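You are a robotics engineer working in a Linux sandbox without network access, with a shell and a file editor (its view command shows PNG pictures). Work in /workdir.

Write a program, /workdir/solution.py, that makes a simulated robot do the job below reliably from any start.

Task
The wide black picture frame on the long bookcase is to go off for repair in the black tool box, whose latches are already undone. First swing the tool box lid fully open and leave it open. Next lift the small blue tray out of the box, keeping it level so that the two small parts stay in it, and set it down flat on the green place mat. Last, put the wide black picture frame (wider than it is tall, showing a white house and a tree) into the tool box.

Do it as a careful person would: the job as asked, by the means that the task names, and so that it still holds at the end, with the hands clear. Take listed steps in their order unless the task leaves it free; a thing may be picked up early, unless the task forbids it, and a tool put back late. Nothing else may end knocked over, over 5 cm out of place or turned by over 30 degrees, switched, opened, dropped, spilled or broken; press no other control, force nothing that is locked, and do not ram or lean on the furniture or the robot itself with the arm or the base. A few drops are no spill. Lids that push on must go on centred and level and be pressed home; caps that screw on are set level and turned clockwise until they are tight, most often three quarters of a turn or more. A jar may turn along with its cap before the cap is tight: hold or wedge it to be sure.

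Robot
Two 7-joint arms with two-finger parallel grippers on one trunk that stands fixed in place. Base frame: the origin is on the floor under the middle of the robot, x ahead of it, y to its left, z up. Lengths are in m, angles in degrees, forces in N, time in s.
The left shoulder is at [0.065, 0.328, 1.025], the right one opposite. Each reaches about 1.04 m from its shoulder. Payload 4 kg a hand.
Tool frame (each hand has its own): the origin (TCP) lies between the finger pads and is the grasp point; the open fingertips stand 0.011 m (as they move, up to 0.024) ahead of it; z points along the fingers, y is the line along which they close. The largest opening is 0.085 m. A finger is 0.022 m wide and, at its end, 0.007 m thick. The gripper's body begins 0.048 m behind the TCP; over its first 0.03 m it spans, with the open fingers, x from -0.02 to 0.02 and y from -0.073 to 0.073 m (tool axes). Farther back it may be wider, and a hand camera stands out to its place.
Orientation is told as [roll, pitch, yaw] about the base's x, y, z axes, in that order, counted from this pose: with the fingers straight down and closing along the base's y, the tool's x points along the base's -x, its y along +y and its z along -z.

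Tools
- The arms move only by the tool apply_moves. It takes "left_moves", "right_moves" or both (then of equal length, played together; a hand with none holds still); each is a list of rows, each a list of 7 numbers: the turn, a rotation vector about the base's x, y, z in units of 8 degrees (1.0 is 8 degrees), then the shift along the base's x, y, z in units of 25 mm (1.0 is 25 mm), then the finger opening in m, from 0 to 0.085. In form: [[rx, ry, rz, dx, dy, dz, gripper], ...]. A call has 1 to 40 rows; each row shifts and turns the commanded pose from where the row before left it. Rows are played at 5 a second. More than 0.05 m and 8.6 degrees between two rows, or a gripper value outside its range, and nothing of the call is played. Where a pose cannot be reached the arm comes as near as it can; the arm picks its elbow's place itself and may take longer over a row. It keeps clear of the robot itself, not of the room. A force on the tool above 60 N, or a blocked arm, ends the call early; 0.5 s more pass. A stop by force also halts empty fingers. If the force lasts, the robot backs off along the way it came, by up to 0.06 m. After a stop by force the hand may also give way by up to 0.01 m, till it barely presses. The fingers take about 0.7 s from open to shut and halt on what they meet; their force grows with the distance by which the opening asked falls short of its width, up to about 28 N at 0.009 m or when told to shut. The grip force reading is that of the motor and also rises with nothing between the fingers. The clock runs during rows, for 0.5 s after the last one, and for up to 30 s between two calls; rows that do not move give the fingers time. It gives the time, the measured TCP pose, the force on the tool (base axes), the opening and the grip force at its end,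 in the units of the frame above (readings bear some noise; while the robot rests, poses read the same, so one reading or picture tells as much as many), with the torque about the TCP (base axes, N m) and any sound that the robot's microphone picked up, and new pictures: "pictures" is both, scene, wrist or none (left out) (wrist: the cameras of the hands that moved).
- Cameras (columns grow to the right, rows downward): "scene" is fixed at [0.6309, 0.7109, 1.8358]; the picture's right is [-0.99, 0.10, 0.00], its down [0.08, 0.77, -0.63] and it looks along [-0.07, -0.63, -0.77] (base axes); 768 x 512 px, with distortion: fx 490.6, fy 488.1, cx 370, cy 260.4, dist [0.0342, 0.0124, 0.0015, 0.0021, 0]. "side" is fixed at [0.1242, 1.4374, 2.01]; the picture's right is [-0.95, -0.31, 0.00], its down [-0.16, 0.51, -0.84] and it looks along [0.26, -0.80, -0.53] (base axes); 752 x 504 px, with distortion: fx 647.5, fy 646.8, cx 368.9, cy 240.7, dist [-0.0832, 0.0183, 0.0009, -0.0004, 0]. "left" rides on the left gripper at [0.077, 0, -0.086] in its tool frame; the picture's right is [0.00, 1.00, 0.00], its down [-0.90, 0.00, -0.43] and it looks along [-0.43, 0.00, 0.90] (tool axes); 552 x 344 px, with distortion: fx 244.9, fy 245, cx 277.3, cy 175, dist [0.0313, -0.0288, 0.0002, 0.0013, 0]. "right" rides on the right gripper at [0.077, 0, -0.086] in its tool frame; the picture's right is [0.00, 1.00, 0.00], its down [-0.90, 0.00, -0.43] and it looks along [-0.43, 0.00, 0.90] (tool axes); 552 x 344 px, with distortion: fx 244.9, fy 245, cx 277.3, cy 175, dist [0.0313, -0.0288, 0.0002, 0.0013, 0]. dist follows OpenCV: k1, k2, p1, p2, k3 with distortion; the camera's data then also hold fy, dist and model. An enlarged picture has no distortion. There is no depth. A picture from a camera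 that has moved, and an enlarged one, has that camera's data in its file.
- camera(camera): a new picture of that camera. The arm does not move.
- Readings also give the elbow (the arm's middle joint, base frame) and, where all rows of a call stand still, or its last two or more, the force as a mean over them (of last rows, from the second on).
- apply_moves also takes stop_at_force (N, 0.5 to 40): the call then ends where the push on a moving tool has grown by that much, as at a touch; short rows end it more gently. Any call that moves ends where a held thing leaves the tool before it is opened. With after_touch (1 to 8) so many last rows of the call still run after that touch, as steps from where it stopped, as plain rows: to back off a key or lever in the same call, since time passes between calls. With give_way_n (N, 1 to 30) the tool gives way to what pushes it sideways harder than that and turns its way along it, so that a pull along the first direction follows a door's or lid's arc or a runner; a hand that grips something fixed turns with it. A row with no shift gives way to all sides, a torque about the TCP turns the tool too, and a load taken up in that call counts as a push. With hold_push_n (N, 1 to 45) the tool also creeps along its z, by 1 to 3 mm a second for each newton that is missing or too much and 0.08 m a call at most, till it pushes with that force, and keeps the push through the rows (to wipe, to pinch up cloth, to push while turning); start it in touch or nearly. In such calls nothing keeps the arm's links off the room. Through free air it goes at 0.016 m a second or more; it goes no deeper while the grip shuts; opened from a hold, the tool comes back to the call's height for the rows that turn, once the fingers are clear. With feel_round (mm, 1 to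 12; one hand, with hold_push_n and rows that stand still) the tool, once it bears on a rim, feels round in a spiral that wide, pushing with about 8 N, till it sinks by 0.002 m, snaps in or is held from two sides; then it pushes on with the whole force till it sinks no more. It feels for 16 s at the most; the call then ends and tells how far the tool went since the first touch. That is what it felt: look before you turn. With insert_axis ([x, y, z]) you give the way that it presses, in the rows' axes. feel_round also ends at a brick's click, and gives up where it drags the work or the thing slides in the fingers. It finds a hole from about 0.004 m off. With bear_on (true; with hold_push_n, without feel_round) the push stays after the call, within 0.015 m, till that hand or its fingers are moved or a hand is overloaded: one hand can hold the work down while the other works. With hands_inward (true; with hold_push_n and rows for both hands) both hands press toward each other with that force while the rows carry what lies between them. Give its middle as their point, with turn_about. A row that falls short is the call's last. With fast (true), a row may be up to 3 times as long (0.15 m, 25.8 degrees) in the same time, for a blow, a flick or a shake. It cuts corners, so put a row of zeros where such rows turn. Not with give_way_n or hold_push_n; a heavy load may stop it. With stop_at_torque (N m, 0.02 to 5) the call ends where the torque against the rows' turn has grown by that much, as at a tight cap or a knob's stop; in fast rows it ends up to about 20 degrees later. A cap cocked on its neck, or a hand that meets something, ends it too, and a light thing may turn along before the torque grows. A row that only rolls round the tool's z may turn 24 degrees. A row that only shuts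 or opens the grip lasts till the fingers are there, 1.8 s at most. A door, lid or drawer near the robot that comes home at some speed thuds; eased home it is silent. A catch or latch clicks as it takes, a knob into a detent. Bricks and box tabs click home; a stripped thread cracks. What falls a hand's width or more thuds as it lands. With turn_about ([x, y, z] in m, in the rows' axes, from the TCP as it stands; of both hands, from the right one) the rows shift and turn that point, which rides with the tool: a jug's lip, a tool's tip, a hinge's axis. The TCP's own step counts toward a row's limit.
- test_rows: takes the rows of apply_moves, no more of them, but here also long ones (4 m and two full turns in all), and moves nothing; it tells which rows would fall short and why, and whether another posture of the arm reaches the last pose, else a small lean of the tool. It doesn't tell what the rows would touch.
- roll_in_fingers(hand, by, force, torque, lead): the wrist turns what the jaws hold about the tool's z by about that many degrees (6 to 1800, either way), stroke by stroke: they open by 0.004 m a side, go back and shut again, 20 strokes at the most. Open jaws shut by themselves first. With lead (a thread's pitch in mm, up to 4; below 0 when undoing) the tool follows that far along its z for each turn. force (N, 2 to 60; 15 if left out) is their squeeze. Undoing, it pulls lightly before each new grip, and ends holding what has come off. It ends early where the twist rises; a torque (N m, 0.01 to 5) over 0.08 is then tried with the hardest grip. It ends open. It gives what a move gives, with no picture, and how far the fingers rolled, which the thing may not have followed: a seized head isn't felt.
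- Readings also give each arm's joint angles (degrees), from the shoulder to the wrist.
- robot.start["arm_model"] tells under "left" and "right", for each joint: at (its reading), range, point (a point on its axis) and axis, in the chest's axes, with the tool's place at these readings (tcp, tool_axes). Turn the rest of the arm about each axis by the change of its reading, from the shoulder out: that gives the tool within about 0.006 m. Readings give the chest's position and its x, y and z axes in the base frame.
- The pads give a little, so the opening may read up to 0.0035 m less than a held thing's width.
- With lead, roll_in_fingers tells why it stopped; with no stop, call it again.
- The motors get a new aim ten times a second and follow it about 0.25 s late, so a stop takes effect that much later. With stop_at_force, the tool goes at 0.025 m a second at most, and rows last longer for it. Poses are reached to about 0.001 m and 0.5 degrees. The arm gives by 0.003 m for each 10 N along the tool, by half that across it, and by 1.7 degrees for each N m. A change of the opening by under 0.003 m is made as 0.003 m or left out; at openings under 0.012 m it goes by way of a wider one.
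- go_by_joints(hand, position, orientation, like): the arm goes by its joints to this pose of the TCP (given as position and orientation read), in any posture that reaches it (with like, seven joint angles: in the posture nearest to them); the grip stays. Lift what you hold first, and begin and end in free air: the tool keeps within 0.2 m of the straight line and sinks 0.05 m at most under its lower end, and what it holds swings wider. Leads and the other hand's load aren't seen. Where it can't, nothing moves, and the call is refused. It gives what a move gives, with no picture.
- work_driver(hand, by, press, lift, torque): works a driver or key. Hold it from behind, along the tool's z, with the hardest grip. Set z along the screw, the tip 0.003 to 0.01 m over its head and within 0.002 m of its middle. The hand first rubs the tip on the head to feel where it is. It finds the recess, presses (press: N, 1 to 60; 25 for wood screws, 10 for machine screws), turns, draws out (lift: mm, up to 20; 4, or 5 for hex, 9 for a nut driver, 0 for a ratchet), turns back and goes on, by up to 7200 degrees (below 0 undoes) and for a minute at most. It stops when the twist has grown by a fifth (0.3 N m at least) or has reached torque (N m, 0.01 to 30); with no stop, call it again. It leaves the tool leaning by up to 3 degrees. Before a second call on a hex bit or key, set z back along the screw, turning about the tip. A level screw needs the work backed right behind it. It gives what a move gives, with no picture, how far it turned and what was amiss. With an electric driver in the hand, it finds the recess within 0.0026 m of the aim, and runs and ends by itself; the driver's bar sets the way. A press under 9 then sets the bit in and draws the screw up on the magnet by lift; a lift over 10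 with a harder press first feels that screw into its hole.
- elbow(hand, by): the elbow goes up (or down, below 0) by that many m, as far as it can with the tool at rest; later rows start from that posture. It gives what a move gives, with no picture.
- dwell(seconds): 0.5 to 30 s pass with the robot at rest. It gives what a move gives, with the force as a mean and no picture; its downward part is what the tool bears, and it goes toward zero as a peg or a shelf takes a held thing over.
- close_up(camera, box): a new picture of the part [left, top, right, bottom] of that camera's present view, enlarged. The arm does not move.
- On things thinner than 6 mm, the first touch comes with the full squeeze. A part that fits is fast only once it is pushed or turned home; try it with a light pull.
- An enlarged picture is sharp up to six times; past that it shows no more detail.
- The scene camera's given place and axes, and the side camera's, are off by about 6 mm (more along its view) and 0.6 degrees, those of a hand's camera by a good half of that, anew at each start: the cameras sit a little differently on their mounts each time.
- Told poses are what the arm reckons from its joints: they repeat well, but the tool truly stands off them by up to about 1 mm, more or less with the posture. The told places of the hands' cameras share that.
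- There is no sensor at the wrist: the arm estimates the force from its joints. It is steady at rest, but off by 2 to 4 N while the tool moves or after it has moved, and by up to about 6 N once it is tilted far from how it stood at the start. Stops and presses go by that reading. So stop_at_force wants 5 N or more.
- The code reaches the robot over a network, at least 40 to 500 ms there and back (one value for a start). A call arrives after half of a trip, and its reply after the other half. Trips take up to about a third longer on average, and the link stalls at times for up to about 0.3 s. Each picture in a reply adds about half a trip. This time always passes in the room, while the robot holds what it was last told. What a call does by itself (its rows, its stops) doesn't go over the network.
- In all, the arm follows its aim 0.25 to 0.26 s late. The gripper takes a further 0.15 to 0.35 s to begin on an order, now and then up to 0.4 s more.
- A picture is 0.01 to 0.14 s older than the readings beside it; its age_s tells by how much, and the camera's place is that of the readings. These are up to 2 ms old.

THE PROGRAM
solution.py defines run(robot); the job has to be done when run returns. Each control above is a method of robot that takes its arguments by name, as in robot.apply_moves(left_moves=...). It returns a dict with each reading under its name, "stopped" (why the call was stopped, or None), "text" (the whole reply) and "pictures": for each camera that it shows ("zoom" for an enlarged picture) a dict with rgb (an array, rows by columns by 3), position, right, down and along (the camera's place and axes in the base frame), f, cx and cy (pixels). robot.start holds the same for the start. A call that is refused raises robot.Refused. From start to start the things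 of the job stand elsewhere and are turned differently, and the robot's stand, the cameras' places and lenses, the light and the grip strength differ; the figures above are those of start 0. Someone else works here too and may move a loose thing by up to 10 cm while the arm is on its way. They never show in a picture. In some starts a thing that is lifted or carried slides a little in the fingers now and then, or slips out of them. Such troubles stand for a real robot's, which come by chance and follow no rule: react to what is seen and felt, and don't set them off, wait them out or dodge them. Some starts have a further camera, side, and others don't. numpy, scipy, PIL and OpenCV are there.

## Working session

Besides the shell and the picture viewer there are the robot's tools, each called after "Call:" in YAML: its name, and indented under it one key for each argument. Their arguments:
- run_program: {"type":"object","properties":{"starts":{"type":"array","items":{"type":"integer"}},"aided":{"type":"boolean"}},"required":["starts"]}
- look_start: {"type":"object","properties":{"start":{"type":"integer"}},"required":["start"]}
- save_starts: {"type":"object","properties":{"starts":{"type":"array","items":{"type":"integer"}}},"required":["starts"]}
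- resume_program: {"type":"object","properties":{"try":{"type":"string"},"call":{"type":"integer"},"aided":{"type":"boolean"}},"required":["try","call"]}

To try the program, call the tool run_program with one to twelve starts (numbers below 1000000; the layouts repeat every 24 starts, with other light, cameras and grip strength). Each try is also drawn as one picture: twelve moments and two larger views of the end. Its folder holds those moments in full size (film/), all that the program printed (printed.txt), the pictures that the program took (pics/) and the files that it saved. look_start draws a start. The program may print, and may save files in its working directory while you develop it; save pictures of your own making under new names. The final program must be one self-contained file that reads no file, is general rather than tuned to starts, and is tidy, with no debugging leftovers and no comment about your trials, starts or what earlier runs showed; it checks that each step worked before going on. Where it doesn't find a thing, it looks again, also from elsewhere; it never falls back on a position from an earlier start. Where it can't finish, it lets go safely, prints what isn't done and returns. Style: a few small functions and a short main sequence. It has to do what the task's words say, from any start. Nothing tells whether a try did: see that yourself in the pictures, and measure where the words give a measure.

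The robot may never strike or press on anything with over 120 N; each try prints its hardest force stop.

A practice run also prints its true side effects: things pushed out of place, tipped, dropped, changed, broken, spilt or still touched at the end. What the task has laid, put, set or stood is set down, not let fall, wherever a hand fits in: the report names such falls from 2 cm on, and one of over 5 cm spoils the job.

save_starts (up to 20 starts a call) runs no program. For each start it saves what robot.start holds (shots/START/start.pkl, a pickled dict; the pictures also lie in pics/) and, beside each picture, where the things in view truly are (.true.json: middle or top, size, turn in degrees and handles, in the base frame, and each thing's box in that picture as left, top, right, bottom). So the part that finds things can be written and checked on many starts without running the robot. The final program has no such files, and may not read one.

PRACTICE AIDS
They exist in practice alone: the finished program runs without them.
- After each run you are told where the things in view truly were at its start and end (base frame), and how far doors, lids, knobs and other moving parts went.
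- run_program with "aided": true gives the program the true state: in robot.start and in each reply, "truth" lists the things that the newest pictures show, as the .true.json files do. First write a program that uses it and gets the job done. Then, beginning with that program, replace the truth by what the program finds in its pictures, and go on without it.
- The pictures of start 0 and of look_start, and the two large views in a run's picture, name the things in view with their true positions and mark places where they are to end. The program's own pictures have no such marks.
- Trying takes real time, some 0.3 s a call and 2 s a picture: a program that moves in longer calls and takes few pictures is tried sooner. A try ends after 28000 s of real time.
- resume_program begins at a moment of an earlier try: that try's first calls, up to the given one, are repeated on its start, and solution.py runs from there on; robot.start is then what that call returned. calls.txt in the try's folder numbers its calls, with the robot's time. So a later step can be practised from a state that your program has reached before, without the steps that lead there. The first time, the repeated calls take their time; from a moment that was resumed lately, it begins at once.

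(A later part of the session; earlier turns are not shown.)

```bash
cd /workdir; cat src/a_geom.py src/b_see.py
```

```text
"""Open the tool box, move the blue tray to the green mat, stand the black frame in the box.

Things are found by fitting simple block models to the pictures. Grasps are chosen among many
candidates by reach and clearance, and every step is checked before the next one begins.
Poses are 4 x 4 matrices in the base frame; lengths are in m, angles in degrees.
"""
import collections
import copy
import itertools

import cv2
import numpy as np
from scipy.spatial.transform import Rotation

SHELF = 0.93            # height of the bookcase top
HANDS = ("left", "right")


class Trouble(Exception):
    """A step could not be done this time."""


# ---------------------------------------------------------------- geometry

def shift(x=0.0, y=0.0, z=0.0):
    pose = np.eye(4)
    pose[:3, 3] = x, y, z
    return pose


def turn(axes, degrees):
    pose = np.eye(4)
    pose[:3, :3] = Rotation.from_euler(axes, degrees, degrees=True).as_matrix()
    return pose


def placed(x, y, yaw, z=SHELF):
    return shift(x, y, z) @ turn("z", yaw)


def inverse(pose):
    return np.linalg.inv(pose)


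def apply(pose, points):
    """Points (n x 3) carried by one pose or by a stack of poses."""
    return points @ np.swapaxes(pose[..., :3, :3], -1, -2) + pose[..., None, :3, 3]


def difference(start, end):
    """The rotation vector and the shift that lead from one pose to another."""
    rotation = Rotation.from_matrix(end[:3, :3] @ start[:3, :3].T)
    return rotation.as_rotvec(degrees=True), end[:3, 3] - start[:3, 3]


def apart(start, ends):
    """The distance from one pose to each of the others."""
    return np.linalg.norm(ends[..., :3, 3] - start[:3, 3], axis=-1)


def swing(start, ends):
    """The angle of the turn from one pose to each of the others."""
    cosine = ((start[:3, :3] * ends[..., :3, :3]).sum((-1, -2)) - 1) / 2
    return np.degrees(np.arccos(np.clip(cosine, -1, 1)))


def near(one, other, distance, angle):
    return apart(one, other) < distance and swing(one, other) < angle


def between(start, end, part):
    rotation, offset = difference(start, end)
    pose = shift(*(start[:3, 3] + part * offset))
    pose[:3, :3] = Rotation.from_rotvec(part * rotation, degrees=True).as_matrix() @ start[:3, :3]
    return pose


def heading(vector):
    return np.degrees(np.arctan2(vector[1], vector[0]))


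def block(x, y, z, pose=np.eye(4)):
    """A cuboid, given by its three ranges in a frame, as (middle pose, half sizes)."""
    ranges = np.array([x, y, z], float)
    return pose @ shift(*ranges.mean(1)), np.ptp(ranges, axis=1) / 2


def moved(pose, blocks):
    return [(pose @ middle, half) for middle, half in blocks]


def grown(blocks, margin):
    return [(middle, half + margin) for middle, half in blocks]


def corners(blocks):
    signs = np.array(list(itertools.product((-1, 1), repeat=3)))
    return np.vstack([apply(middle, signs * half) for middle, half in blocks])


def wires(blocks, radius):
    """The blocks' edges as thin blocks."""
    return [(middle @ shift(*half * np.insert(signs, axis, 0)), np.where(np.arange(3) == axis, half, radius))
            for middle, half in blocks for axis in range(3) for signs in itertools.product((-1, 1), repeat=2)]


def surface(blocks, count):
    """About count points spread evenly over the blocks' faces, their normals, and the area of each."""
    area = sum(8 * half @ np.roll(half, 1) for _, half in blocks) / count
    points, normals = [], []
    for (middle, half), axis, side in itertools.product(blocks, range(3), (-1, 1)):
        n = int(round(4 * half[axis - 1] * half[axis - 2] / area))
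        face = np.full((n, 3), float(side))
        face[:, axis - 1] = 2 * (np.arange(n) + 0.5) / max(n, 1) - 1
        face[:, axis - 2] = 2 * ((np.arange(n) * 0.618034 + 0.5) % 1) - 1
        points.append(apply(middle, face * half))
        normals.append(np.tile(side * middle[:3, axis], (n, 1)))
    return np.vstack(points), np.vstack(normals), area


def as_balls(blocks, count=300):
    points = np.vstack([surface(blocks, count)[0], corners(blocks)])
    return np.c_[points, np.zeros(len(points))]


def clearance(poses, balls, blocks):
    """The least gap between balls (x, y, z, radius), carried by each of the poses, and the blocks."""
    gap = np.full(np.shape(poses)[:-2], np.inf)
    for middle, half in blocks:
        out = np.abs(apply(inverse(middle) @ poses, balls[:, :3])) - half
        distance = np.linalg.norm(np.maximum(out, 0), axis=-1) + np.minimum(out.max(-1), 0)
        gap = np.minimum(gap, (distance - balls[:, 3]).min(-1))
    return gap


# ---------------------------------------------------------------- the things
# Each thing's origin is the middle of its foot. The box's x points from its latches to its hinge.

RIM = 0.127             # height of the box's rim
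FLOOR = 0.004           # height of the box's floor
OPEN = 100.0            # the lid's angle at its stop
HINGE = shift(0.106, 0, 0.123)
LID_REACH = 0.209       # from the hinge to the lid's front face
WALL = 0.21             # from the box's middle to the wall behind it
EDGE = -0.137           # from the box's middle to the bookcase's front edge

SHUT_BOX = [block((-0.099, 0.099), (-0.197, 0.197), (0, 0.18))]
BODY = [block((-0.1, 0.1), (-0.197, 0.197), (0, RIM))]
LID = [block((-LID_REACH, -0.003), (-0.199, 0.199), (0.004, 0.055))]
BOX_WALLS = [block((-0.104, -0.093), (-0.2, 0.2), (0, RIM)), block((0.093, 0.112), (-0.2, 0.2), (0, RIM)),
             block((-0.1, 0.1), (-0.2, -0.189), (0, RIM)), block((-0.1, 0.1), (0.189, 0.2), (0, RIM))]
LATCHES = [block((-0.162, -0.1), (y - 0.026, y + 0.026), (0.082, 0.102)) for y in (-0.112, 0.112)]
BOOKCASE = [block((EDGE, WALL), (-2, 2), (-0.02, 0))]
BACK_WALL = [block((WALL, 1), (-2, 2), (0, 2))]

MAT_TOP = 0.003
MAT = [block((-0.117, 0.117), (-0.097, 0.097), (0, MAT_TOP))]

TRAY_END, TRAY_SIDE, TRAY_TOP, TRAY_WALL = 0.065, 0.05, 0.02, 0.004
TRAY = [block((-TRAY_SIDE, TRAY_SIDE), (-TRAY_END, TRAY_END), (0, TRAY_TOP))]
PART = [block((-0.008, 0.008), (-0.008, 0.008), (TRAY_WALL, 0.016))]

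# The frame faces its -y. SLAB is the middle of its bottom edge, with z up along the leaning slab.
FRAME_HALF, FRAME_TALL, FRAME_THICK, BORDER, STRUT_WIDTH = 0.086, 0.1445, 0.012, 0.012, 0.052
SLAB = shift(0, -0.0256, 0.0012) @ turn("x", -12)
STRUT = shift(0, 0.0295, 0) @ turn("x", 18.5)
FRAME = [block((-FRAME_HALF, FRAME_HALF), (-FRAME_THICK / 2, FRAME_THICK / 2), (0, FRAME_TALL), SLAB),
         block((-STRUT_WIDTH / 2, STRUT_WIDTH / 2), (-0.0015, 0.0015), (0, 0.094), STRUT)]
PHOTO = [block((BORDER - FRAME_HALF, FRAME_HALF - BORDER), (-0.005, -0.005), (BORDER, FRAME_TALL - BORDER), SLAB)]
OUTLINE = wires(FRAME, 0.002) + PHOTO
# The middles of the top and side edges, with z pointing out of the slab.
FRAME_EDGES = [SLAB @ shift(z=FRAME_TALL)] + [FRAME[0][0] @ turn("y", side) @ shift(z=FRAME_HALF) for side in (90, -90)]
# How the frame may come to rest: on its strut, on its bottom edge alone, on either side, or on its face.
STANDING, FACE_DOWN = np.eye(4), shift(z=FRAME_THICK / 2) @ turn("x", 90) @ inverse(FRAME[0][0])
POSTURES = [STANDING, inverse(SLAB), *(shift(z=2 * FRAME_HALF) @ inverse(edge) for edge in FRAME_EDGES[1:]), FACE_DOWN]


def posture_of(frame):
    return max(POSTURES, key=lambda posture: posture[2, :3] @ frame[2, :3])


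def lid_pose(box, angle):
    return box @ HINGE @ turn("y", angle)


def opened_box(box):
    return moved(box, BODY) + moved(lid_pose(box, OPEN), LID)


def within(poses, blocks, ground, margin=0.0):
    """Whether the blocks at each of the poses lie over the ground, a block about the origin."""
    return (np.abs(apply(poses, corners(blocks))[..., :2]) < ground[0][1][:2] - margin).all((-1, -2))


def on_mat(tray, mat, margin=0.0):
    return within(inverse(mat) @ tray, TRAY, MAT, margin)


def finger_reach(opening):
    """How far the fingertips stand ahead of the TCP; they swing on links 57 mm long."""
    return np.sqrt(0.0573 ** 2 - (opening / 2 - 0.0055) ** 2) - 0.033


def finger_balls(opening):
    tip = finger_reach(opening)
    return np.array([(x, side * (opening / 2 + 0.004), tip - back, 0.0045)
                     for side in (-1, 1) for x in (-0.0065, 0.0065) for back in (0.0045, 0.014, 0.024, 0.034)])


def hand_balls(opening):
    """The gripper behind its finger pads, with camera, plug and wrist, as balls in the tool frame."""
    balls = [(0, 0, -0.07, 0.022), (0.084, 0, -0.1, 0.02), (0.055, 0, -0.115, 0.014)]
    balls += [(0, 0, z, 0.04) for z in np.arange(-0.13, -0.29, -0.025)] + [(0, 0, -0.31, 0.055)]
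    for side in (-1, 1):
        balls += [(0, side * (opening / 2 + 0.016), -0.032, 0.016), (0, side * 0.03, -0.066, 0.019),
                  (0, side * (0.044 + opening / 8), -0.06, 0.019), (0, side * 0.045, -0.088, 0.02),
                  (-0.04, side * 0.006, -0.098, 0.018), (-0.04, side * 0.006, -0.113, 0.018),
                  (0.06, side * 0.03, -0.155, 0.02), (0.06, side * 0.01, -0.155, 0.02)]
    return np.array(balls)


# ---------------------------------------------------------------- seeing

NOT_DARK, NOT_LIGHT, DARK, LIGHT, GREEN, BLUE, VIVID, DARK_EDGE = range(8)


def colour_evidence(rgb):
    """For each colour class a picture of how much each pixel speaks for it, from -1 to 1."""
    red, green, blue = cv2.GaussianBlur(rgb.astype(np.float32), (0, 0), 0.7).transpose(2, 0, 1)
    bright, warm = red + green + blue, red - blue
    blueness = ((blue - red) / (blue + red + 30) - 0.04) / 0.06
    dark = np.min([(0.52 - bright / np.percentile(bright, 88)) / 0.1,
                   (0.40 - warm / max(np.percentile(warm, 88), 1)) / 0.1, -blueness], axis=0)
    over_red, over_blue = np.log((green + 8) / (red + 8)), np.log((green + 8) / (blue + 8))
    greenness = 0.7 * over_red + 0.3 * over_blue
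    greenness = np.minimum((greenness - np.percentile(greenness, 25) - 0.125) / 0.06, (green - blue - 15) / 8)
    greenness[blueness > 0] = 0         # the tray may hide the mat
    vivid = np.maximum((-over_red - 0.2) / 0.15, (over_red + over_blue - 0.06) / 0.15)
    slope = np.hypot(*np.gradient(np.log(cv2.GaussianBlur(bright, (0, 0), 1.3) + 30)))
    edge = (slope / (np.median(slope[bright <= np.percentile(bright, 30)]) + 1e-4) / 2 - 1) * (dark > 0)
    evidence = [np.minimum(-dark, 0), np.minimum(dark, 0), dark, -dark, greenness, blueness, vivid, edge]
    return np.clip(evidence, -1, 1).astype(np.float32)


class View:
    """One picture, freed of distortion, as colour evidence; there is none where the robot is in the way."""

    def __init__(self, picture, robot_balls):
        self.lens = np.array([[picture["f"], 0, picture["cx"]],
                              [0, picture.get("fy", picture["f"]), picture["cy"]], [0, 0, 1]], float)
        self.pose = shift(*picture["position"])
        self.pose[:3, :3] = np.transpose([picture["right"], picture["down"], picture["along"]])
        distortion = np.array(picture.get("dist", np.zeros(5)), float)
        self.maps = np.array([cv2.undistort(layer, self.lens, distortion)
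                              for layer in colour_evidence(picture["rgb"])])
        height, width = self.maps.shape[1:]
        rays = np.dstack(np.broadcast_arrays(*np.meshgrid(np.arange(width), np.arange(height)), 1))
        rays = rays[1::3, 1::3] @ inverse(self.lens).T
        self.rays = rays / np.linalg.norm(rays, axis=-1, keepdims=True)
        seen, radius = apply(inverse(self.pose), robot_balls[:, :3]), robot_balls[:, 3] + 0.004
        tangent = np.sqrt(np.maximum((seen ** 2).sum(1) - radius ** 2, 0))
        self.valid = ~((self.rays @ seen.T > tangent) & (tangent > 0.03)).any(-1)
        self.valid[[0, -1]] = self.valid[:, [0, -1]] = False

    def evidence(self, seen, colours):
        """For points in the camera's frame: whether they can be judged, and the evidence for their colours."""
        flat = seen[..., :2] / np.maximum(seen[..., 2:], 0.005)
        pixels = np.rint(flat * self.lens[[0, 1], [0, 1]] + self.lens[:2, 2]).astype(int)
        column = np.clip(pixels[..., 0], 0, self.maps.shape[2] - 2)
        row = np.clip(pixels[..., 1], 0, self.maps.shape[1] - 2)
        return self.valid[row // 3, column // 3], self.maps[colours, row, column]

    def meets(self, blocks):
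        """Which lines of sight pass through the blocks."""
        met = np.zeros_like(self.valid)
        for middle, half in blocks:
            local = inverse(middle) @ self.pose
            rays = self.rays @ local[:3, :3].T + 1e-12
            depths = np.array([(side * half - local[:3, 3]) / rays for side in (-1, 1)])
            met |= depths.max(0).min(-1) > np.maximum(depths.min(0).max(-1), 0)
        return met

    def without(self, blocks, backdrop=None):
        """This view with no evidence where the blocks are, nor beside the backdrop if one is given."""
        view = copy.copy(self)
        view.valid = self.valid & ~self.meets(blocks) & (self.meets(backdrop) if backdrop else True)
        return view


class Model:
    """Coloured points on a thing's surface, to be held against views."""

    def __init__(self, blocks, colour, count):
        self.points, self.normals, self.area = surface(blocks, count)
        self.colours = colour(self.points, self.normals) if callable(colour) else np.full(len(self.points), colour)

    def measure(self, poses, views):
        """For each pose: the evidence summed over the area that it would cover, and that area."""
        support, extent = np.zeros((2, len(poses)))
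        for view, first in itertools.product(views, range(0, len(poses), 2000)):
            part = slice(first, first + 2000)
            relative = (inverse(view.pose) @ poses[part]).astype(np.float32)
            seen = apply(relative, self.points.astype(np.float32))
            normals = self.normals.astype(np.float32) @ np.swapaxes(relative[:, :3, :3], 1, 2)
            facing = np.maximum(-np.einsum("pnk,pnk->pn", seen, normals), 0)
            valid, evidence = view.evidence(seen, self.colours)
            weight = self.area * facing / np.einsum("pnk,pnk->pn", seen, seen) ** 1.5 * valid
            support[part] += (weight * evidence).sum(1)
            extent[part] += (weight * (self.colours >= DARK)).sum(1)
        return support, extent

    def match(self, poses, views, doubt=0.001):
        """How well the views agree with each pose, from -1 to 1; near 0 where it covers less than the doubt."""
        support, extent = self.measure(np.reshape(poses, (-1, 4, 4)), views)
        return support / (extent + doubt)

    def refine(self, pose, views, step=0.008):
        """The best pose near by, found by sliding and turning the thing on its support."""
        while step > 0.0004:
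            origin = shift(*apply(pose, self.points).mean(0))
            trials = np.array([origin @ placed(step * x, step * y, 500 * step * yaw, 0) @ inverse(origin) @ pose
                               for x, y, yaw in itertools.product((0, -1, 1), repeat=3)])
            best = self.measure(trials, views)[0].argmax()
            pose, step = trials[best], step if best else step / 2
        return pose


def grid(xs, ys, yaws, base=np.eye(4)):
    """Poses at all the given places and turns in the base pose's frame."""
    spots = np.array([shift(x, y) for x in xs for y in ys])
    turns = np.array([turn("z", yaw) for yaw in yaws])
    return (base @ spots[:, None] @ turns[None]).reshape(-1, 4, 4)


def best_fit(blocks, colour, views, *groups, tries=1):
    """Refine the most promising poses of each group; gives the best one and how well it matches."""
    coarse, fine, found = Model(blocks, colour, 250), Model(blocks, colour, 5000), []
    for poses in groups:
        support, extent = coarse.measure(poses, views)
        promise = support + 0.5 * extent        # a partial overlap counts for a start
        for _ in range(tries):
            rough = poses[promise.argmax()]
            pose = fine.refine(rough, views)
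            found.append(pose if apart(pose, poses).min() < 0.03 else rough)
            promise[(apart(rough, poses) < 0.04) & (swing(rough, poses) < 32)] = -np.inf
    pose = found[fine.measure(np.array(found), views)[0].argmax()]
    # The cameras disagree by a few pixels, which blurs thin outlines; so the best single view counts half.
    alone = max(fine.match(fine.refine(pose, [view], 0.002), [view], 0.004)[0] for view in views)
    return pose, (fine.match(pose, views, 0.01)[0] + alone) / 2


def frame_colours(points, normals):
    """Dark, but for what lies behind the photo as seen from the front."""
    on_slab = apply(inverse(SLAB), points)
    photo = ((normals @ SLAB[:3, 1] < -0.8) & (np.abs(on_slab[:, 0]) < FRAME_HALF - BORDER)
             & ((np.abs(on_slab[:, 2] - FRAME_TALL / 2) < FRAME_TALL / 2 - BORDER) | (on_slab[:, 1] > 0)))
    return np.where(photo, NOT_DARK, DARK)


def outline_colours(points, normals):
    """In the black box the frame shows only by its edges and its photo."""
    (middle, half), = PHOTO
    photo = (np.abs(apply(inverse(middle), points)) < half + 1e-6).all(1)
    return np.where(photo, np.where(normals @ SLAB[:3, 1] < 0, LIGHT, NOT_LIGHT), DARK_EDGE)


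def locate_box(views):
    """The shut box, anywhere about the robot: a dark block in light surroundings, its hinge on the far side."""
    places = np.arange(-1.1, 1.1, 0.03)
    poses = grid(places, places, np.arange(0, 360, 10), shift(z=SHELF))
    distance = np.linalg.norm(poses[:, :2, 3], axis=1)
    ahead = np.einsum("pk,pk->p", poses[:, :2, 0], poses[:, :2, 3])
    poses = poses[(distance < 1.05) & (ahead > 0.45) & (poses[:, 0, 3] > -0.1)]
    inside = Model(SHUT_BOX, DARK, 150).match(poses, views, 0.03)
    score = inside - np.maximum(Model(grown(SHUT_BOX, 0.07), DARK, 150).match(poses, views), 0)
    model = Model(SHUT_BOX, DARK, 8000)
    pose = model.refine(poses[score.argmax()], views)
    return pose, model.match(pose, views)[0]


def on_top(views, box):
    """The views of what stands on the bookcase; the box and the dark things below the edge tell nothing."""
    return [view.without(grown(opened_box(box), 0.008), moved(box, BOOKCASE + BACK_WALL)) for view in views]


def over_rim(views, box):
    """The views without those walls of the box that hide its inside."""
    def front_walls(x, y):
        return grown(moved(box, itertools.compress(BOX_WALLS, (x < -0.1, x > 0.1, y < -0.2, y > 0.2))), 0.004)
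    return [view.without(front_walls(*(inverse(box) @ view.pose)[:2, 3])) for view in views]


def against_box(views, box):
    """The views of what has the inside of the box behind it, without the box's own edges."""
    return [view.without(moved(box, wires(BODY, 0.008)), grown(opened_box(box), -0.006))
            for view in over_rim(views, box)]


def beside(box, step, yaws):
    """Poses all over the bookcase on both sides of the box."""
    sides = np.arange(0.23, 0.72, step)
    return grid(np.arange(EDGE + 0.015, WALL - 0.02, step), np.r_[-sides, sides], yaws, box)


def locate_mat(views, box):
    return best_fit(MAT, GREEN, on_top(views, box), beside(box, 0.02, range(0, 180, 15)))


def locate_tray(views, box):
    """The tray on the floor of the box or on the bookcase."""
    inside = grid(np.arange(-0.05, 0.051, 0.0125), np.arange(-0.14, 0.141, 0.0125), range(0, 180, 10), box)
    outside = beside(box, 0.025, range(0, 180, 15))
    return best_fit(TRAY, BLUE, over_rim(views, box), inside @ shift(z=FLOOR), outside @ shift(z=MAT_TOP))


def locate_frame(views, box, postures):
    """The frame on the bookcase, in one of the postures."""
    views, groups = on_top(views, box), []
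    for posture in postures:
        step, yaws = (0.03, range(0, 180, 15)) if posture is FACE_DOWN else (0.015, range(0, 360, 12))
        poses = beside(box, step, yaws) @ posture
        groups.append(poses[clearance(poses, as_balls(FRAME, 30), moved(box, BODY + BACK_WALL)) > -0.015])
    pose, match = best_fit(FRAME, frame_colours, views, *groups, tries=5)
    if posture_of(pose) is not FACE_DOWN:
        return pose, match
    # Only the strut, where it shows beside the slab, tells top from bottom. A shadow looks a little alike.
    both = np.array([pose, pose @ inverse(FACE_DOWN) @ turn("z", 180) @ FACE_DOWN])
    views = [view.without(grown(moved(pose, FRAME[:1]), 0.005)) for view in views]
    return both[Model(FRAME[1:], DARK, 1000).measure(both, views)[0].argmax()], match - 0.45


def locate_frame_inside(views, box):
    """The frame on the floor of the box, in any posture."""
    spots = grid(np.arange(-0.06, 0.061, 0.01), np.arange(-0.15, 0.151, 0.01), range(0, 360, 6), shift(z=FLOOR))
    groups = [box @ poses[within(poses, FRAME, BODY)] for poses in (spots @ posture for posture in POSTURES)]
    return best_fit(OUTLINE, outline_colours, against_box(views, box), *groups, tries=4)


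def locate_parts(views, tray):
    """Where the small red and green parts lie, in the tray's frame."""
    seen = Model(TRAY, BLUE, 3000).refine(tray, views, 0.004)
    spots = grid(np.arange(-0.04, 0.041, 0.002), np.arange(-0.056, 0.057, 0.002), [0])
    match, parts = Model(PART, VIVID, 150).match(seen @ spots, views, 0.0001), []
    while match.max() > 0.25 and len(parts) < 2:
        parts.append(spots[match.argmax()])
        match[np.linalg.norm(spots[:, :3, 3] - parts[-1][:3, 3], axis=1) < 0.015] = -1
    return parts


def lid_angle(views, box):
    angles = np.arange(0, 112, 2.0)
    poses = np.array([lid_pose(box, angle) for angle in angles])
    views = [view.without(moved(box, BODY)) for view in views]
    return angles[Model(LID, DARK, 3000).measure(poses, views)[0].argmax()]
```

```bash
cd /workdir; cat src/c_arm.py src/d_plan.py
```

```text
# ---------------------------------------------------------------- the arms

UPPER_ARM, FOREARM, WRIST = 0.421, 0.314, 0.31
FAST, BRISK, GENTLE, CREEP = 0.04, 0.018, 0.012, 0.002      # the length of a row
WIDE = 0.085


def pointing(azimuth, pitch, roll=0.0):
    """Fingers down with the camera ahead, then pitched forward, faced round and rolled."""
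    return turn("z", azimuth) @ turn("y", -pitch) @ turn("x", 180) @ turn("z", roll)


def fill_in(way, step=0.02, angle=8.0):
    """The poses along a way, no farther apart than a step and an angle."""
    poses = [way[0]]
    for start, end in zip(way, way[1:]):
        rotation, offset = difference(start, end)
        count = int(np.ceil(max(np.linalg.norm(offset) / step, np.linalg.norm(rotation) / angle, 1e-6)))
        poses += [between(start, end, (n + 1) / count) for n in range(count)]
    return np.array(poses)


class Arm:
    def __init__(self, robot, name):
        self.robot, self.name = robot, name
        self.reading = robot.start
        self.opening = WIDE
        self.shoulder = np.add(robot.start["chest position"], robot.start["arm_model"][name]["point"][1])

    def read(self, what):
        return np.array(self.reading[f"{self.name}_{what}"], float)

    @property
    def pose(self):
        return shift(*self.read("position")) @ turn("xyz", self.read("orientation")) @ turn("y", 180)

    def balls(self):
        """The whole arm as balls in the base frame."""
        hand = np.vstack([finger_balls(self.read("opening")), hand_balls(self.read("opening"))])
        hand[:, :3] = apply(self.pose, hand[:, :3])
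        joints = [self.shoulder, self.read("elbow"), (self.pose @ shift(z=-WRIST))[:3, 3]]
        links = np.vstack([np.linspace(start, end, 12) for start, end in zip(joints, joints[1:])])
        return np.vstack([hand, np.c_[links, np.full(len(links), 0.06)]])

    def strain(self, poses):
        """How near the poses come to the limits of reach and wrist bend: 0 is easy, infinite is too far."""
        along = poses[..., :3, 2]
        span = poses[..., :3, 3] - WRIST * along - self.shoulder
        length = np.linalg.norm(span, axis=-1)
        span = span / length[..., None]
        up = np.array([0, 0, 1.0]) - span[..., 2:] * span
        up /= np.linalg.norm(up, axis=-1, keepdims=True)
        cosine = np.clip((length ** 2 + FOREARM ** 2 - UPPER_ARM ** 2) / (2 * length * FOREARM), -1, 1)[..., None]
        forearm = cosine * span - np.sqrt(1 - cosine ** 2) * up
        bend = np.degrees(np.arccos(np.clip((forearm * along).sum(-1), -1, 1)))
        worst = np.max([(length - 0.64) / 0.088, (0.34 - length) / 0.08, (bend - 92) / 24], axis=0)
        return np.where(worst > 1, np.inf, np.maximum(worst, 0) ** 2)

    def rows(self, way, step, angle=None):
        poses = fill_in([self.pose, *way], step, angle or min(7.5, 350 * step))
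        steps = [difference(start, end) for start, end in zip(poses, poses[1:])]
        return [[*(rotation / 8).tolist(), *(offset / 0.025).tolist(), self.opening] for rotation, offset in steps]

    def can_follow(self, way):
        reply = self.robot.test_rows(**{f"{self.name}_moves": self.rows(way, 1.0, 90)})
        return not any("fall short" in key for key in reply)

    def play(self, rows, **options):
        for first in range(0, len(rows), 40):
            self.reading = self.robot.apply_moves(**{f"{self.name}_moves": rows[first:first + 40]}, **options)
            if self.reading["stopped"]:
                break

    def move(self, way, step=FAST, **options):
        """Follow the way to its end; a stop or a shortfall is trouble."""
        self.play(self.rows(way, step), **options)
        if not near(self.pose, way[-1], 0.012, 4):
            raise Trouble(f"the {self.name} hand did not get there ({self.reading['stopped'] or 'out of reach'})")

    def touch(self, goal, step=CREEP, force=5.0):
        """Go toward the goal till something is felt."""
        self.play(self.rows([goal], step, 2), stop_at_force=force)

    def grip(self, opening):
        self.opening = opening
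        self.play([[0, 0, 0, 0, 0, 0, opening]] * 3)

    def holds(self, width):
        """Whether the fingers are kept apart by a thing of about that width."""
        return abs(self.read("opening") - width) < 0.006 and self.read("opening") > self.opening + 0.002

    def ready(self, target=None, azimuth=0.0):
        """A pose in free air, close to the body, from which the hand's camera looks toward a target or an azimuth."""
        if target is not None:
            azimuth = heading(target[:2, 3] - self.shoulder[:2])
        return placed(*self.shoulder[:2], azimuth, 1.26) @ shift(0.36) @ pointing(0, 52)

    def rest(self):
        """Draw the empty hand back and up, and go to the ready pose with the elbow up and the wrist untwisted."""
        home = self.ready()
        if near(self.pose, home, 0.005, 2):
            return
        if np.linalg.norm(self.pose[:2, 3] - self.shoulder[:2]) > 0.38:
            back = self.pose @ shift(z=-0.055)
            self.move([back, shift(z=max(SHELF + RIM + 0.05 - back[2, 3], 0)) @ back], GENTLE)
            self.move([self.ready(self.pose)])
        self.opening = WIDE
        self.move([shift(z=max(home[2, 3] - 0.04 - self.pose[2, 3], 0)) @ self.pose])
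        orientation = Rotation.from_matrix((home @ turn("y", 180))[:3, :3]).as_euler("xyz", degrees=True)
        self.reading = self.robot.go_by_joints(hand=self.name, position=home[:3, 3].tolist(),
                                               orientation=orientation.tolist(), like=[0, -23, 0, 102, 0, 50, 0])


# ---------------------------------------------------------------- choosing ways

LIP, LIP_WIDTH = shift(-0.218, 0, 0.007), 0.07      # the tab on the lid's front, in the hinge's frame
CARRY = RIM + 0.032                                 # how high a load is lifted to pass over the rim
WIDE_BERTH = 0.024                                  # the room that a load gets up there, in case it slides

# held is the tool's pose in the thing's frame. Each entry is a pair of such poses, one in which the open
# fingers come astride the thing and one in which they shut; it lets the hand come at a slant, at a cost.
Grasp = collections.namedtuple("Grasp", "opening width held entries costs")
Plan = collections.namedtuple("Plan", "opening width way")


def whole_hand(opening):
    return np.vstack([finger_balls(opening), hand_balls(opening)])


def drawn_back(box, distance):
    """A shift toward the front of the bookcase."""
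    return shift(*-distance * box[:3, 0])


def box_obstacles(box):
    """What a hand or its load must keep off when the lid stands open."""
    return moved(box, BOX_WALLS + LATCHES + BACK_WALL) + moved(lid_pose(box, OPEN), LID)


def narrowness(poses, balls, obstacles, least=0.005):
    """The cost of coming near the obstacles; it is infinite where the gap is less than the least."""
    gaps = clearance(poses, balls, obstacles)
    return np.where(gaps > least, 0.008 / np.maximum(gaps, least), np.inf)


def cheapest_first(options):
    return (option[1:] for option in sorted(options, key=lambda option: option[0]) if option[0] < np.inf)


def first_that_works(arm, plans, what):
    for plan in itertools.islice(plans, 40):
        if arm.can_follow(plan.way):
            return plan
    raise Trouble(f"no way to the {what} was found")


def lip_pose(box, angle, stance):
    """Where the hand is when it pinches the lip's two ends so that the lid swings clear of the pads' corners."""
    lip = (lid_pose(box, angle) @ LIP)[:3, 3]
    below_middle = 0.0052 + 0.009 * stance[2, 2]
    pivot = shift(-below_middle * np.sign(stance[2, 0]), 0, finger_reach(LIP_WIDTH) - 0.0036 - 0.0005 * stance[2, 2])
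    return placed(*lip[:2], heading(box[:2, 0]), lip[2]) @ stance @ inverse(pivot)


def lid_plans(arm, box):
    """Ways to come to the lip and swing it, the easiest first. The lip pivots, so the hand keeps its stance."""
    obstacles, options = moved(box, grown(SHUT_BOX, 0.005) + LATCHES + BOOKCASE), []
    for pitch, roll in itertools.product((90, 83, 76, 68, 60, 52), (0, 180)):
        arc = [lip_pose(box, angle, pointing(0, pitch, roll)) for angle in np.linspace(0, OPEN, 5)]
        way = [drawn_back(box, 0.03) @ shift(z=0.025) @ arc[0], *arc, arc[-1] @ shift(z=-0.055)]
        if clearance(fill_in([arm.pose, way[0]]), whole_hand(WIDE), obstacles).min() > 0.005:
            options.append((arm.strain(np.array(way)).max() + (90 - pitch) / 40 + swing(arm.pose, way[0]) / 180, way))
    return (Plan(WIDE, LIP_WIDTH, way) for way, in cheapest_first(options))


def lift_spots(box, pose, load, obstacles):
    """Poses just off the ground near a thing, where it is well over the bookcase and has the lid behind it."""
    centre = shift(*apply(pose, load[:, :3]).mean(0)) @ turn("z", heading(box[:2, 0]))
    spots = grid(np.arange(-0.175, 0.076, 0.025), np.arange(-0.12, 0.121, 0.04), (0, -20, 20), centre)
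    spots = shift(z=0.012) @ spots @ inverse(centre) @ pose
    depths = apply(inverse(box) @ spots, load[:, :3])[..., 0]
    return spots[(depths.mean(1) > -0.04) & (depths.max(1) < 0.1) & (clearance(spots, load, obstacles) > 0.004)]


def carry_plans(arm, box, blocks, pose, grasps, goals, goal_costs, obstacles):
    """Ways (hover, astride, shut, raised, lifted, midway, over the goal, at the goal) for a thing, the best first."""
    load, up = as_balls(blocks), shift(z=CARRY)
    raised = lift_spots(box, pose, load, obstacles)
    lifted = shift(z=CARRY - 0.012) @ drawn_back(box, 0.015) @ raised
    spot_costs = (apart(pose, raised) / 0.06 + swing(pose, raised) / 40
                  + narrowness(raised, load, obstacles) + narrowness(lifted, load, obstacles, least=WIDE_BERTH))
    options = []
    for grasp in grasps if len(raised) else []:
        hand, entries = whole_hand(grasp.opening), pose @ grasp.entries
        entry_costs = grasp.costs + (arm.strain(entries) + narrowness(entries, hand, obstacles)).max(1)
        if entry_costs.min() == np.inf:
            continue
        lift_costs = spot_costs + narrowness(raised @ grasp.held, hand, obstacles) + arm.strain(lifted @ grasp.held)
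        costs = (entry_costs.min() + lift_costs.min() + swing(arm.pose, pose @ grasp.held) / 120
                 + goal_costs + swing(pose, goals) / 160
                 + narrowness(goals @ grasp.held, hand, obstacles) + arm.strain(up @ goals @ grasp.held))
        entry, spot = entries[entry_costs.argmin()], lift_costs.argmin()
        options += [(costs[n], grasp, entry, spot, goals[n]) for n in np.argsort(costs)[:4]]
    least = min(0.003, clearance(pose, load, obstacles) - 0.003)
    for grasp, entry, spot, goal in cheapest_first(options):
        hand, hovers = whole_hand(grasp.opening), (entry[0] @ shift(z=-0.09), shift(z=0.1) @ entry[0])
        for hover, swerve in itertools.product(hovers, (0, 0.025, 0.05)):
            midway = drawn_back(box, swerve) @ between(lifted[spot], up @ goal, 0.6)
            stations = np.array([raised[spot], lifted[spot], midway, up @ goal, goal])
            way, aloft = [hover, *entry, *stations @ grasp.held], fill_in(stations[1:-1])
            if (clearance(aloft, load, obstacles).min() > WIDE_BERTH
                    and clearance(aloft @ grasp.held, hand, obstacles).min() > WIDE_BERTH / 2
                    and arm.strain(fill_in(way)).max() < np.inf
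                    and clearance(fill_in([arm.pose, hover]), hand, moved(pose, blocks)).min() > 0.008
                    and clearance(fill_in([arm.pose, *way]), hand, obstacles).min() > 0.004
                    and clearance(fill_in([pose, *stations]), load, obstacles).min() > least):
                yield Plan(grasp.opening, grasp.width, way)
                break


def leaning(opening, width, held, cost, most):
    """A grasp in which the hand may come leaning along its closing line; it rights itself as it lifts."""
    slants = np.arange(-most, most + 1, 7)
    picks = np.array([held @ shift(z=-abs(slant) / 3600) @ turn("x", slant) for slant in slants])
    return Grasp(opening, width, held, np.stack([picks, picks], axis=1), cost + abs(slants) / 5)


def tray_grasps(parts, opening=0.032):
    """Pinches of one of the tray's walls that keep clear of the other walls and of the parts."""
    walls = [(0, TRAY_END, TRAY_SIDE), (180, TRAY_END, TRAY_SIDE), (90, TRAY_SIDE, TRAY_END), (270, TRAY_SIDE, TRAY_END)]
    fingers = np.vstack([finger_balls(opening), finger_balls(opening / 3)])
    parts = [one for part in parts for one in moved(part, PART)]
    for (yaw, out, half), along, facing, pitch in itertools.product(walls, np.arange(-0.03, 0.031, 0.01),
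                                                                    (0, 180), range(-10, 36, 5)):
        height = TRAY_WALL + 0.002 + 0.024 * np.cos(np.radians(pitch)) + 0.011 * abs(np.sin(np.radians(pitch)))
        held = shift(along, out - TRAY_WALL / 2, height) @ pointing(facing, pitch)
        room = half - TRAY_WALL - np.abs(apply(held, fingers[:, :3])[:, 0]).max()
        held = turn("z", yaw) @ held
        if room > 0.01 and clearance(held, fingers, parts) > 0.004:
            yield leaning(opening, TRAY_WALL, held, abs(along) / 0.03 + abs(pitch) / 60, most=14)


def tray_plans(arm, box, tray, parts, mat):
    """Ways to a place well inside the mat; the hand keeps off whatever stands past the mat."""
    goals = grid((-0.02, 0, 0.02), (-0.015, 0, 0.015), range(0, 360, 15), mat @ shift(z=MAT_TOP))
    goals = goals[on_mat(goals, mat, margin=0.012)]
    sides = apply(inverse(box) @ mat, corners(MAT))[:, 1]
    past = (sides.max() + 0.01, 2) if sides.mean() > 0 else (-2, sides.min() - 0.01)
    obstacles = box_obstacles(box) + [block((EDGE, WALL), past, (0, 0.14), box)]
    return carry_plans(arm, box, TRAY, tray, tray_grasps(parts), goals, apart(mat, goals) / 0.06, obstacles)


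def edge_grasps(posture, opening=0.055):
    """Pinches of the frame's uppermost edge; a hand that comes at a slant first tips the frame toward itself."""
    edge = max(FRAME_EDGES, key=lambda edge: (posture @ edge)[2, 3])
    tips, ground = np.arange(-32, 33, 8), [y for _, y, z in apply(posture, corners(FRAME)) if z < 0.004]
    feet = [inverse(posture) @ shift(y=min(ground) if tip > 0 else max(ground)) for tip in tips]
    tipped = np.array([foot @ turn("x", tip) @ inverse(foot) for foot, tip in zip(feet, tips)])
    for along, slant, facing in itertools.product((0, 0.025, -0.025, 0.05, -0.05), range(-60, 61, 15), (0, 180)):
        depth = min(0.02, 0.036 * np.cos(np.radians(slant)) - 0.02 * abs(np.sin(np.radians(slant))))
        held = edge @ shift(along, 0, -depth) @ turn("y", slant) @ pointing(facing, 0)
        entries = np.stack([tipped @ held] * 2, axis=1)
        entries[:, 0, :3, 3] = held[:3, 3]
        if clearance(held, hand_balls(2 * FRAME_THICK), FRAME) > 0.004:
            costs = (along / 0.045) ** 2 + (slant / 48) ** 4 + (tips / 14) ** 2
            yield Grasp(opening, FRAME_THICK, held, entries, costs)


def strut_grasps(opening=0.075):
    """Pinches across the strut of the frame that lies on its face."""
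    for facing, pitch in itertools.product((90, 270), range(-40, 41, 5)):
        held = inverse(FACE_DOWN) @ shift(0, 0.036, FRAME_THICK + 0.026) @ pointing(facing, pitch)
        yield leaning(opening, STRUT_WIDTH, held, abs(pitch) / 60, most=21)


def frame_plans(arm, box, frame):
    """Ways to the floor of the box; failing those, to a handier place beside it."""
    posture, side = posture_of(frame), (inverse(box) @ frame)[1, 3]
    grasps = list(strut_grasps() if posture is FACE_DOWN else edge_grasps(posture))
    if posture[2, 2] > 0.9:
        posture = STANDING

    def plans(goals, costs):
        goals, costs = goals[costs < np.inf], costs[costs < np.inf]
        return itertools.islice(carry_plans(arm, box, FRAME, frame, grasps, goals, costs, box_obstacles(box)), 25)

    inside = grid((-0.025, 0, 0.025), np.arange(-0.12, 0.121, 0.03), range(0, 360, 10), box @ shift(z=FLOOR)) @ posture
    yield from plans(inside, 2 * narrowness(inside, as_balls(FRAME), moved(box, BOX_WALLS), least=0.016))
    if abs(side) > 0.2:
        handy = box @ placed(-0.02, np.copysign(0.38, side), -90 if posture is FACE_DOWN else 0, 0)
        outside = grid([0], [0], range(0, 360, 30), handy) @ posture
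        yield from plans(outside, swing(handy @ posture, outside) / 40)
```

```bash
cd /workdir; cat src/e_steps.py; cat dev/debug.py; cat tmp/drop1.py
```

```text
# ---------------------------------------------------------------- the job

class Cell:
    """The robot's arms and cameras, where the box was last seen, and what could not be done."""

    def __init__(self, robot):
        self.robot = robot
        self.arms = [Arm(robot, name) for name in HANDS]
        self.box = None
        self.doubted = []
        self.undone = []

    def look(self, *cameras):
        balls = np.vstack([arm.balls() for arm in self.arms])
        return [View(self.robot.camera(camera=name)["pictures"][name], balls)
                for name in cameras or self.robot.start["pictures"]]

    def nearest(self, pose):
        return min(self.arms, key=lambda arm: apart(pose, shift(*arm.shoulder)))

    def rest(self):
        for arm in self.arms:
            arm.rest()

    def find(self, what, locate, least):
        """Look for a thing; where it is not seen, turn the hands' cameras to either side and look again."""
        for azimuth in (None, -30, 30):
            if azimuth:
                self.rest()
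                for arm in self.arms:
                    arm.move([arm.ready(azimuth=azimuth)])
            pose, match = locate(self.look())
            if match > least:
                return pose
        raise Trouble(f"the {what} was not found")

    def stands_open(self):
        """Whether the lid is seen open; if so, and the box has been shifted, note its new place."""
        views = self.look()
        seen = Model(opened_box(np.eye(4)), DARK, 8000).refine(self.box, views, 0.016)
        if lid_angle(views, seen) < 75:
            return False
        if apart(self.box, seen) > 0.018:
            self.box = seen
        return True

    def confirm(self, what, model, views, pose, leeway):
        """The thing's pose as close views have it, if it still is about where it was."""
        seen = model.refine(pose, views, leeway / 4)
        if model.match(seen, views)[0] > 0.15 and near(seen, pose, leeway, 600 * leeway):
            return seen
        # Glare can spoil a close view; it is overruled once a new search has found the thing in the same place.
        if model.match(pose, views)[0] > 0.8 or any(near(pose, other, 0.015, 12) for other in self.doubted):
            return pose
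        self.doubted.append(pose)
        raise Trouble(f"the {what} is not where it was")


def straddle_lip(arm, box, stance):
    """Lower the open fingers past the lip's ends, farther to one side if a finger lands on it."""
    for sideways in (0, 0.009, -0.009):
        guess = box @ shift(y=sideways)
        goal = lip_pose(guess, 0, stance)
        arm.move([shift(z=0.025) @ goal], GENTLE)
        arm.touch(goal, force=8.0)
        if arm.pose[2, 3] < goal[2, 3] + 0.004:
            return guess
    raise Trouble("the fingers did not get past the lid's lip")


def pinch_lip(arm, box, stance):
    """Try the fingers step by step to find the lip's front edge, then pinch it; tells where the box truly is."""
    def finds_lip(guess):
        arm.grip(WIDE)
        arm.move([lip_pose(guess, 0, stance)], GENTLE)
        arm.grip(LIP_WIDTH - 0.01)
        return arm.holds(LIP_WIDTH)

    on_lip = finds_lip(box)
    for _ in range(5):
        if arm.holds(LIP_WIDTH):        # the hand has given way toward the lip's middle
            box = box @ shift(y=(inverse(box) @ arm.pose)[1, 3])
        box = box @ shift(-0.004 if on_lip else 0.004)
        if finds_lip(box) != on_lip:
            box = box @ shift(0.0115 if on_lip else 0.0075)
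            if finds_lip(box):
                return box
    raise Trouble("the lid's lip was missed")


def open_lid(cell):
    if cell.box is not None and cell.stands_open():
        return
    box = cell.find("tool box", locate_box, 0.5)
    arm = cell.nearest(box)
    arm.move([arm.ready(box)])
    model = Model(SHUT_BOX, DARK, 20000)
    cell.box = model.refine(box, cell.look())
    hover = first_that_works(arm, lid_plans(arm, cell.box), "lid").way[0]
    stance = inverse(cell.box) @ hover
    stance[:3, 3] = 0
    arm.move([hover])
    cell.confirm("tool box", model, cell.look(), cell.box, 0.03)
    try:
        cell.box = pinch_lip(arm, straddle_lip(arm, cell.box, stance), stance)
        arm.move([lip_pose(cell.box, angle, stance) for angle in np.arange(2.5, OPEN + 1, 2.5)], GENTLE)
    finally:
        arm.grip(WIDE)
    arm.rest()
    if not cell.stands_open():
        raise Trouble("the lid did not stay open")


def approach(cell, arm, what, model, sift, plans, pose):
    """Hover over a thing, plan again with what is seen from there, and come astride it; gives the plan."""
    def hover():
        plan = first_that_works(arm, plans(pose), what)
        arm.opening = plan.opening
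        arm.move(plan.way[:1])
        return plan

    hover()
    pose = cell.confirm(what, model, sift(cell.look(), cell.box), pose, 0.03)
    plan = hover()
    arm.move(plan.way[1:2], GENTLE, stop_at_force=12.0)
    cell.confirm(what, model, sift(cell.look(arm.name), cell.box), pose, 0.015)
    arm.move(plan.way[2:3], CREEP)
    return plan


def set_down(arm, goal):
    """Lower the load till it bears; tells whether that was near the goal. The load may have slid a little."""
    arm.touch(shift(z=0.03) @ goal, GENTLE)
    height = np.inf
    while height - 0.004 > arm.pose[2, 3] > goal[2, 3] + 0.004:
        height = arm.pose[2, 3]
        arm.touch(shift(z=-0.008) @ goal)
    return apart(goal, arm.pose) < 0.035


def carry(arm, what, plan):
    """Shut the fingers, follow the plan's way and let go at its end; after trouble the load is put back."""
    def check_hold(fault):
        if not arm.holds(plan.width):
            raise Trouble(f"the {what} {fault}")

    way = plan.way[2:]
    arm.grip(0.0)
    try:
        check_hold("was missed")
        arm.move(way[1:-1], BRISK)
        check_hold("slipped out")
        if not set_down(arm, way[-1]):
            raise Trouble(f"the {what} met something on its way down")
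        check_hold("slipped out")
    except Trouble:
        if arm.holds(plan.width):
            come = fill_in(way)
            back = [*come[apart(arm.pose, come).argmin():0:-1], shift(z=0.03) @ way[0]]
            arm.play(arm.rows(back, GENTLE), stop_at_force=15.0)
            set_down(arm, way[0])
        raise
    finally:
        arm.grip(plan.opening)


def move_tray(cell):
    open_lid(cell)
    mat = cell.find("mat", lambda views: locate_mat(views, cell.box), 0.25)
    arm = cell.nearest(between(cell.box, mat, 0.3))
    arm.move([arm.ready(cell.box)])
    tray = cell.find("tray", lambda views: locate_tray(views, cell.box), 0.3)
    if not on_mat(tray, mat):
        def plans(pose):
            parts = locate_parts(over_rim(cell.look(arm.name), cell.box), pose)
            return tray_plans(arm, cell.box, pose, parts, mat)

        carry(arm, "tray", approach(cell, arm, "tray", Model(TRAY, BLUE, 3000), over_rim, plans, tray))
        arm.rest()
        views = cell.look()
        tray, match = locate_tray(views, cell.box)
        if match < 0.3 or not on_mat(tray, locate_mat(views, cell.box)[0]):
            raise Trouble("the tray is not seen on the mat")
    arm.move([arm.ready(tray)])
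    if len(locate_parts(cell.look(arm.name), tray)) < 2:
        cell.undone.append("keep both small parts in the tray")


def frame_in_box(cell):
    """Look into the box from two places; gives the frame's pose there."""
    arm, views = cell.nearest(cell.box), []
    cell.rest()
    azimuth = heading(cell.box[:2, 3] - arm.shoulder[:2])
    for pose in (arm.ready(cell.box), placed(*cell.box[:2, 3], azimuth, 1.21) @ shift(-0.16) @ pointing(0, 36)):
        arm.move([pose])
        views += cell.look(arm.name)
    frame, match = locate_frame_inside(views, cell.box)
    if match < 0.13:
        raise Trouble("the frame is not seen in the box")
    return frame


def find_frame(cell):
    """The frame's pose, and how to follow it. Unless it plainly stands on the bookcase, it may have fallen."""
    frame, match = locate_frame(cell.look(), cell.box, [STANDING])
    if match < 0.5:
        try:
            return frame_in_box(cell), Model(OUTLINE, outline_colours, 5000), against_box
        except Trouble:
            cell.rest()
            frame = cell.find("frame", lambda views: locate_frame(views, cell.box, POSTURES), 0.1)
    return frame, Model(FRAME, frame_colours, 5000), on_top


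def stow_frame(cell):
    def plans(pose):
        return frame_plans(arm, cell.box, pose)

    open_lid(cell)
    frame, model, sift = find_frame(cell)
    cell.rest()
    arm = cell.nearest(frame)
    arm.move([arm.ready(frame)])
    carry(arm, "frame", approach(cell, arm, "frame", model, sift, plans, frame))
    frame_in_box(cell)


def attempt(cell, step, tries=5):
    """Do a step, and after trouble clear the hands and do it again; tells whether it got done."""
    for _ in range(tries):
        try:
            cell.rest()
            step(cell)
            return True
        except (Trouble, cell.robot.Refused) as trouble:
            print(f"{step.__name__}: {trouble}")
    return False


def run(robot):
    cell = Cell(robot)
    steps = {"open the lid": open_lid, "set the tray on the mat": move_tray, "put the frame in the box": stow_frame}
    for number, step in enumerate(steps.values()):
        if not attempt(cell, step):
            cell.undone += list(steps)[number:]
            break
    if not attempt(cell, Cell.rest):
        cell.undone.append("clear the hands")
    print("Not done: " + "; ".join(cell.undone) if cell.undone else "Done.")


# ================================================================ development only
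import pickle, time, traceback
np.set_printoptions(suppress=True, precision=1, linewidth=220)
TRUE = {}
LOG = []
_out = open('log.txt', 'w')
_print = print


def print(*a):
    _print(*a, file=_out); _out.flush()
    if not str(a[0]).startswith((' ', 'lid')): _print(*a)


def _true(things):
    for t in things or []:
        if t['name'] == 'tool box lid':
            a = heading(t['axis']) - 90
            TRUE['box'] = placed(t['pivot'][0], t['pivot'][1], a) @ shift(-0.106); TRUE['lid'] = t['now']
        if t['name'] == 'cork place mat': TRUE['mat'] = placed(*t['centre'][:2], t['yaw'] + 90)
        if t['name'] == 'label dish': TRUE['tray'] = placed(*t['centre'][:2], t['yaw'] + 90, t['foot_top_z'][0])
        if t['name'] == 'picture frame' and abs(t['size'][0] - 0.172) < .002:
            TRUE['frame'] = placed(*t['centre'][:2], t['yaw'], t['foot_top_z'][0]) if t['tilt'] < 60 else placed(*t['centre'][:2], t['yaw']) @ shift(0, -0.01) @ FACE_DOWN


def _err(name, a, sym=360):
    s = '%s at %s yaw %.1f' % (name, (a[:3, 3] * 1000).round(), heading(a[:2, 0]))
    if name == 'frame': s += ' posture %d' % [p is posture_of(a) for p in POSTURES].index(True)
    if name in TRUE:
        b = TRUE[name]; d = heading(a[:2, 0]) - heading(b[:2, 0])
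        s += ' ERR %s' % np.r_[(a[:3, 3] - b[:3, 3]) * 1000, (d + sym / 2) % sym - sym / 2]
    return s


class _Spy:
    def __init__(s, robot):
        s._r = robot; s.start = robot.start; s.Refused = robot.Refused; s.n = 0
        _true(robot.start.get('truth')); LOG.append(('start', {}, robot.start))

    def __getattr__(s, name):
        f = getattr(s._r, name)

        def call(**k):
            s.n += 1
            rows = k.get('left_moves') or k.get('right_moves')
            spy = name == 'apply_moves' and 'truth' in s.start and rows[-1][6] == 0.0
            if spy: k['pictures'] = 'wrist'
            try:
                r = f(**k)
            except s._r.Refused as e:
                print('  #%d %s REFUSED %s' % (s.n, name, e)); raise
            _true(r.get('truth')); LOG.append((name, k, r))
            if name == 'test_rows':
                if any('short' in key for key in r): print('  #%d test %s' % (s.n, r['text'][:150]))
            elif name in ('camera', 'close_up'):
                if 'truth' in r and LOG[-2][0] != 'camera': print('  #%d look' % s.n, [(t['name'][:9], t['centre'], t.get('tilt', t.get('now'))) for t in r['truth'] if t['name'] in ('label dish', 'tool box lid') or t['name'] == 'picture frame' and abs(t['size'][0] - 0.172) < .002])
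            else:
                h = k.get('hand') or ('left' if 'left_moves' in k else 'right')
                extra = {a: b for a, b in k.items() if 'moves' not in a and a not in ('hand', 'position', 'orientation', 'like')}
                print('  #%d %s t%.0f n%d p%s o%s F%s op%.1f q%s %s %s %s' % (
                    s.n, h[0], r['time'], len(k.get(h + '_moves', [])), np.array(r[h + '_position']) * 1000, np.array(r[h + '_orientation']).round().astype(int),
                    np.array(r[h + '_contact_force']), r[h + '_opening'] * 1000, np.array(r[h + '_joint angles']).round().astype(int),
                    extra or '', (r['stopped'] or '')[:70], [(a, b) for a, b in r.items() if 'sound' in a or 'heard' in a] or ''))
                if spy: print('      held', [(t['name'][:9], ((np.array(t['centre']) - r[h + '_position']) * 1000).round().tolist(), t.get('tilt')) for t in r['truth'] if t['name'] in ('label dish', 'picture frame') and np.linalg.norm(np.array(t['centre']) - r[h + '_position']) < 0.2])
            return r
        return call


def _watch(fn, name, sym):
    def call(*a, **k):
        t = time.process_time(); r = fn(*a, **k)
        print(' *', _err(name, r[0], sym), 'match %.2f' % r[1], '%.1fs' % (time.process_time() - t)); return r
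    return call


locate_box = _watch(locate_box, 'box', 360)
locate_mat = _watch(locate_mat, 'mat', 180)
locate_tray = _watch(locate_tray, 'tray', 180)
locate_frame = _watch(locate_frame, 'frame', 360)
locate_frame_inside = _watch(locate_frame_inside, 'frame', 360)
_la = lid_angle
lid_angle = lambda *a: (lambda r: (print(' * lid', r, TRUE.get('lid')), r)[1])(_la(*a))
Cell.__setattr__ = lambda s, k, v: (object.__setattr__(s, k, v), k == 'box' and v is not None and print(' * cell', _err('box', v)))[0]
_confirm = Cell.confirm


def confirm(cell, what, model, views, pose, leeway):
    seen = model.refine(pose, views, leeway / 4)
    print(' * confirm', _err(what.split()[-1], seen, 180 if what == 'tray' else 360), 'match %.2f moved %.0f mm %.0f deg' % (model.match(seen, views)[0], 1000 * apart(seen, pose), swing(seen, pose)))
    return _confirm(cell, what, model, views, pose, leeway)


Cell.confirm = confirm


_lp = locate_parts
locate_parts = lambda *a: (lambda r: (print(' * parts', [(p[:2, 3] * 1000).round().tolist() for p in r]), r)[1])(_lp(*a))
_run = run


def run(robot):
    try:
        _run(_Spy(robot))
    except Exception:
        print(traceback.format_exc())
    finally:
        pickle.dump(LOG, open('log.pkl', 'wb'))


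# practice experiment: let the frame go on purpose somewhere over or near the box, then look at it
import random
_carry = carry
class _End(BaseException): pass
def carry(arm, what, plan):
    if what != 'frame': return _carry(arm, what, plan)
    way = plan.way[2:]; arm.grip(0.0)
    path = fill_in(way[1:], 0.01)
    lifted = apart(way[2], path).argmin(); over = apart(way[3], path).argmin()
    k = random.SystemRandom().randint(int(lifted + 0.35 * (over - lifted)), len(path) - 5)
    arm.play(arm.rows([p for p, n in zip(way[1:4], (0, lifted, over)) if n < k] + [path[k]], BRISK))
    print('DROP at', k, lifted, over, len(path), (inverse(TRUE['box']) @ arm.pose)[:3, 3] * 1000)
    arm.grip(0.022); arm.grip(0.05); arm.rest()
    cell = CELL[0]; cell.look()
    arm.move([arm.ready(cell.box)]); cell.look()
    arm.move([placed(*(cell.box @ shift(-0.12))[:2, 3], heading(cell.box[:2, 3] - arm.shoulder[:2]), SHELF + 0.27) @ pointing(0, 40)]); cell.look()
    arm.rest()
    raise _End()
CELL = []
_ci = Cell.__init__
Cell.__init__ = lambda s, r: (_ci(s, r), CELL.append(s))[0]
_run2 = _run
def _run(robot):
    try: _run2(robot)
    except _End: pass
```

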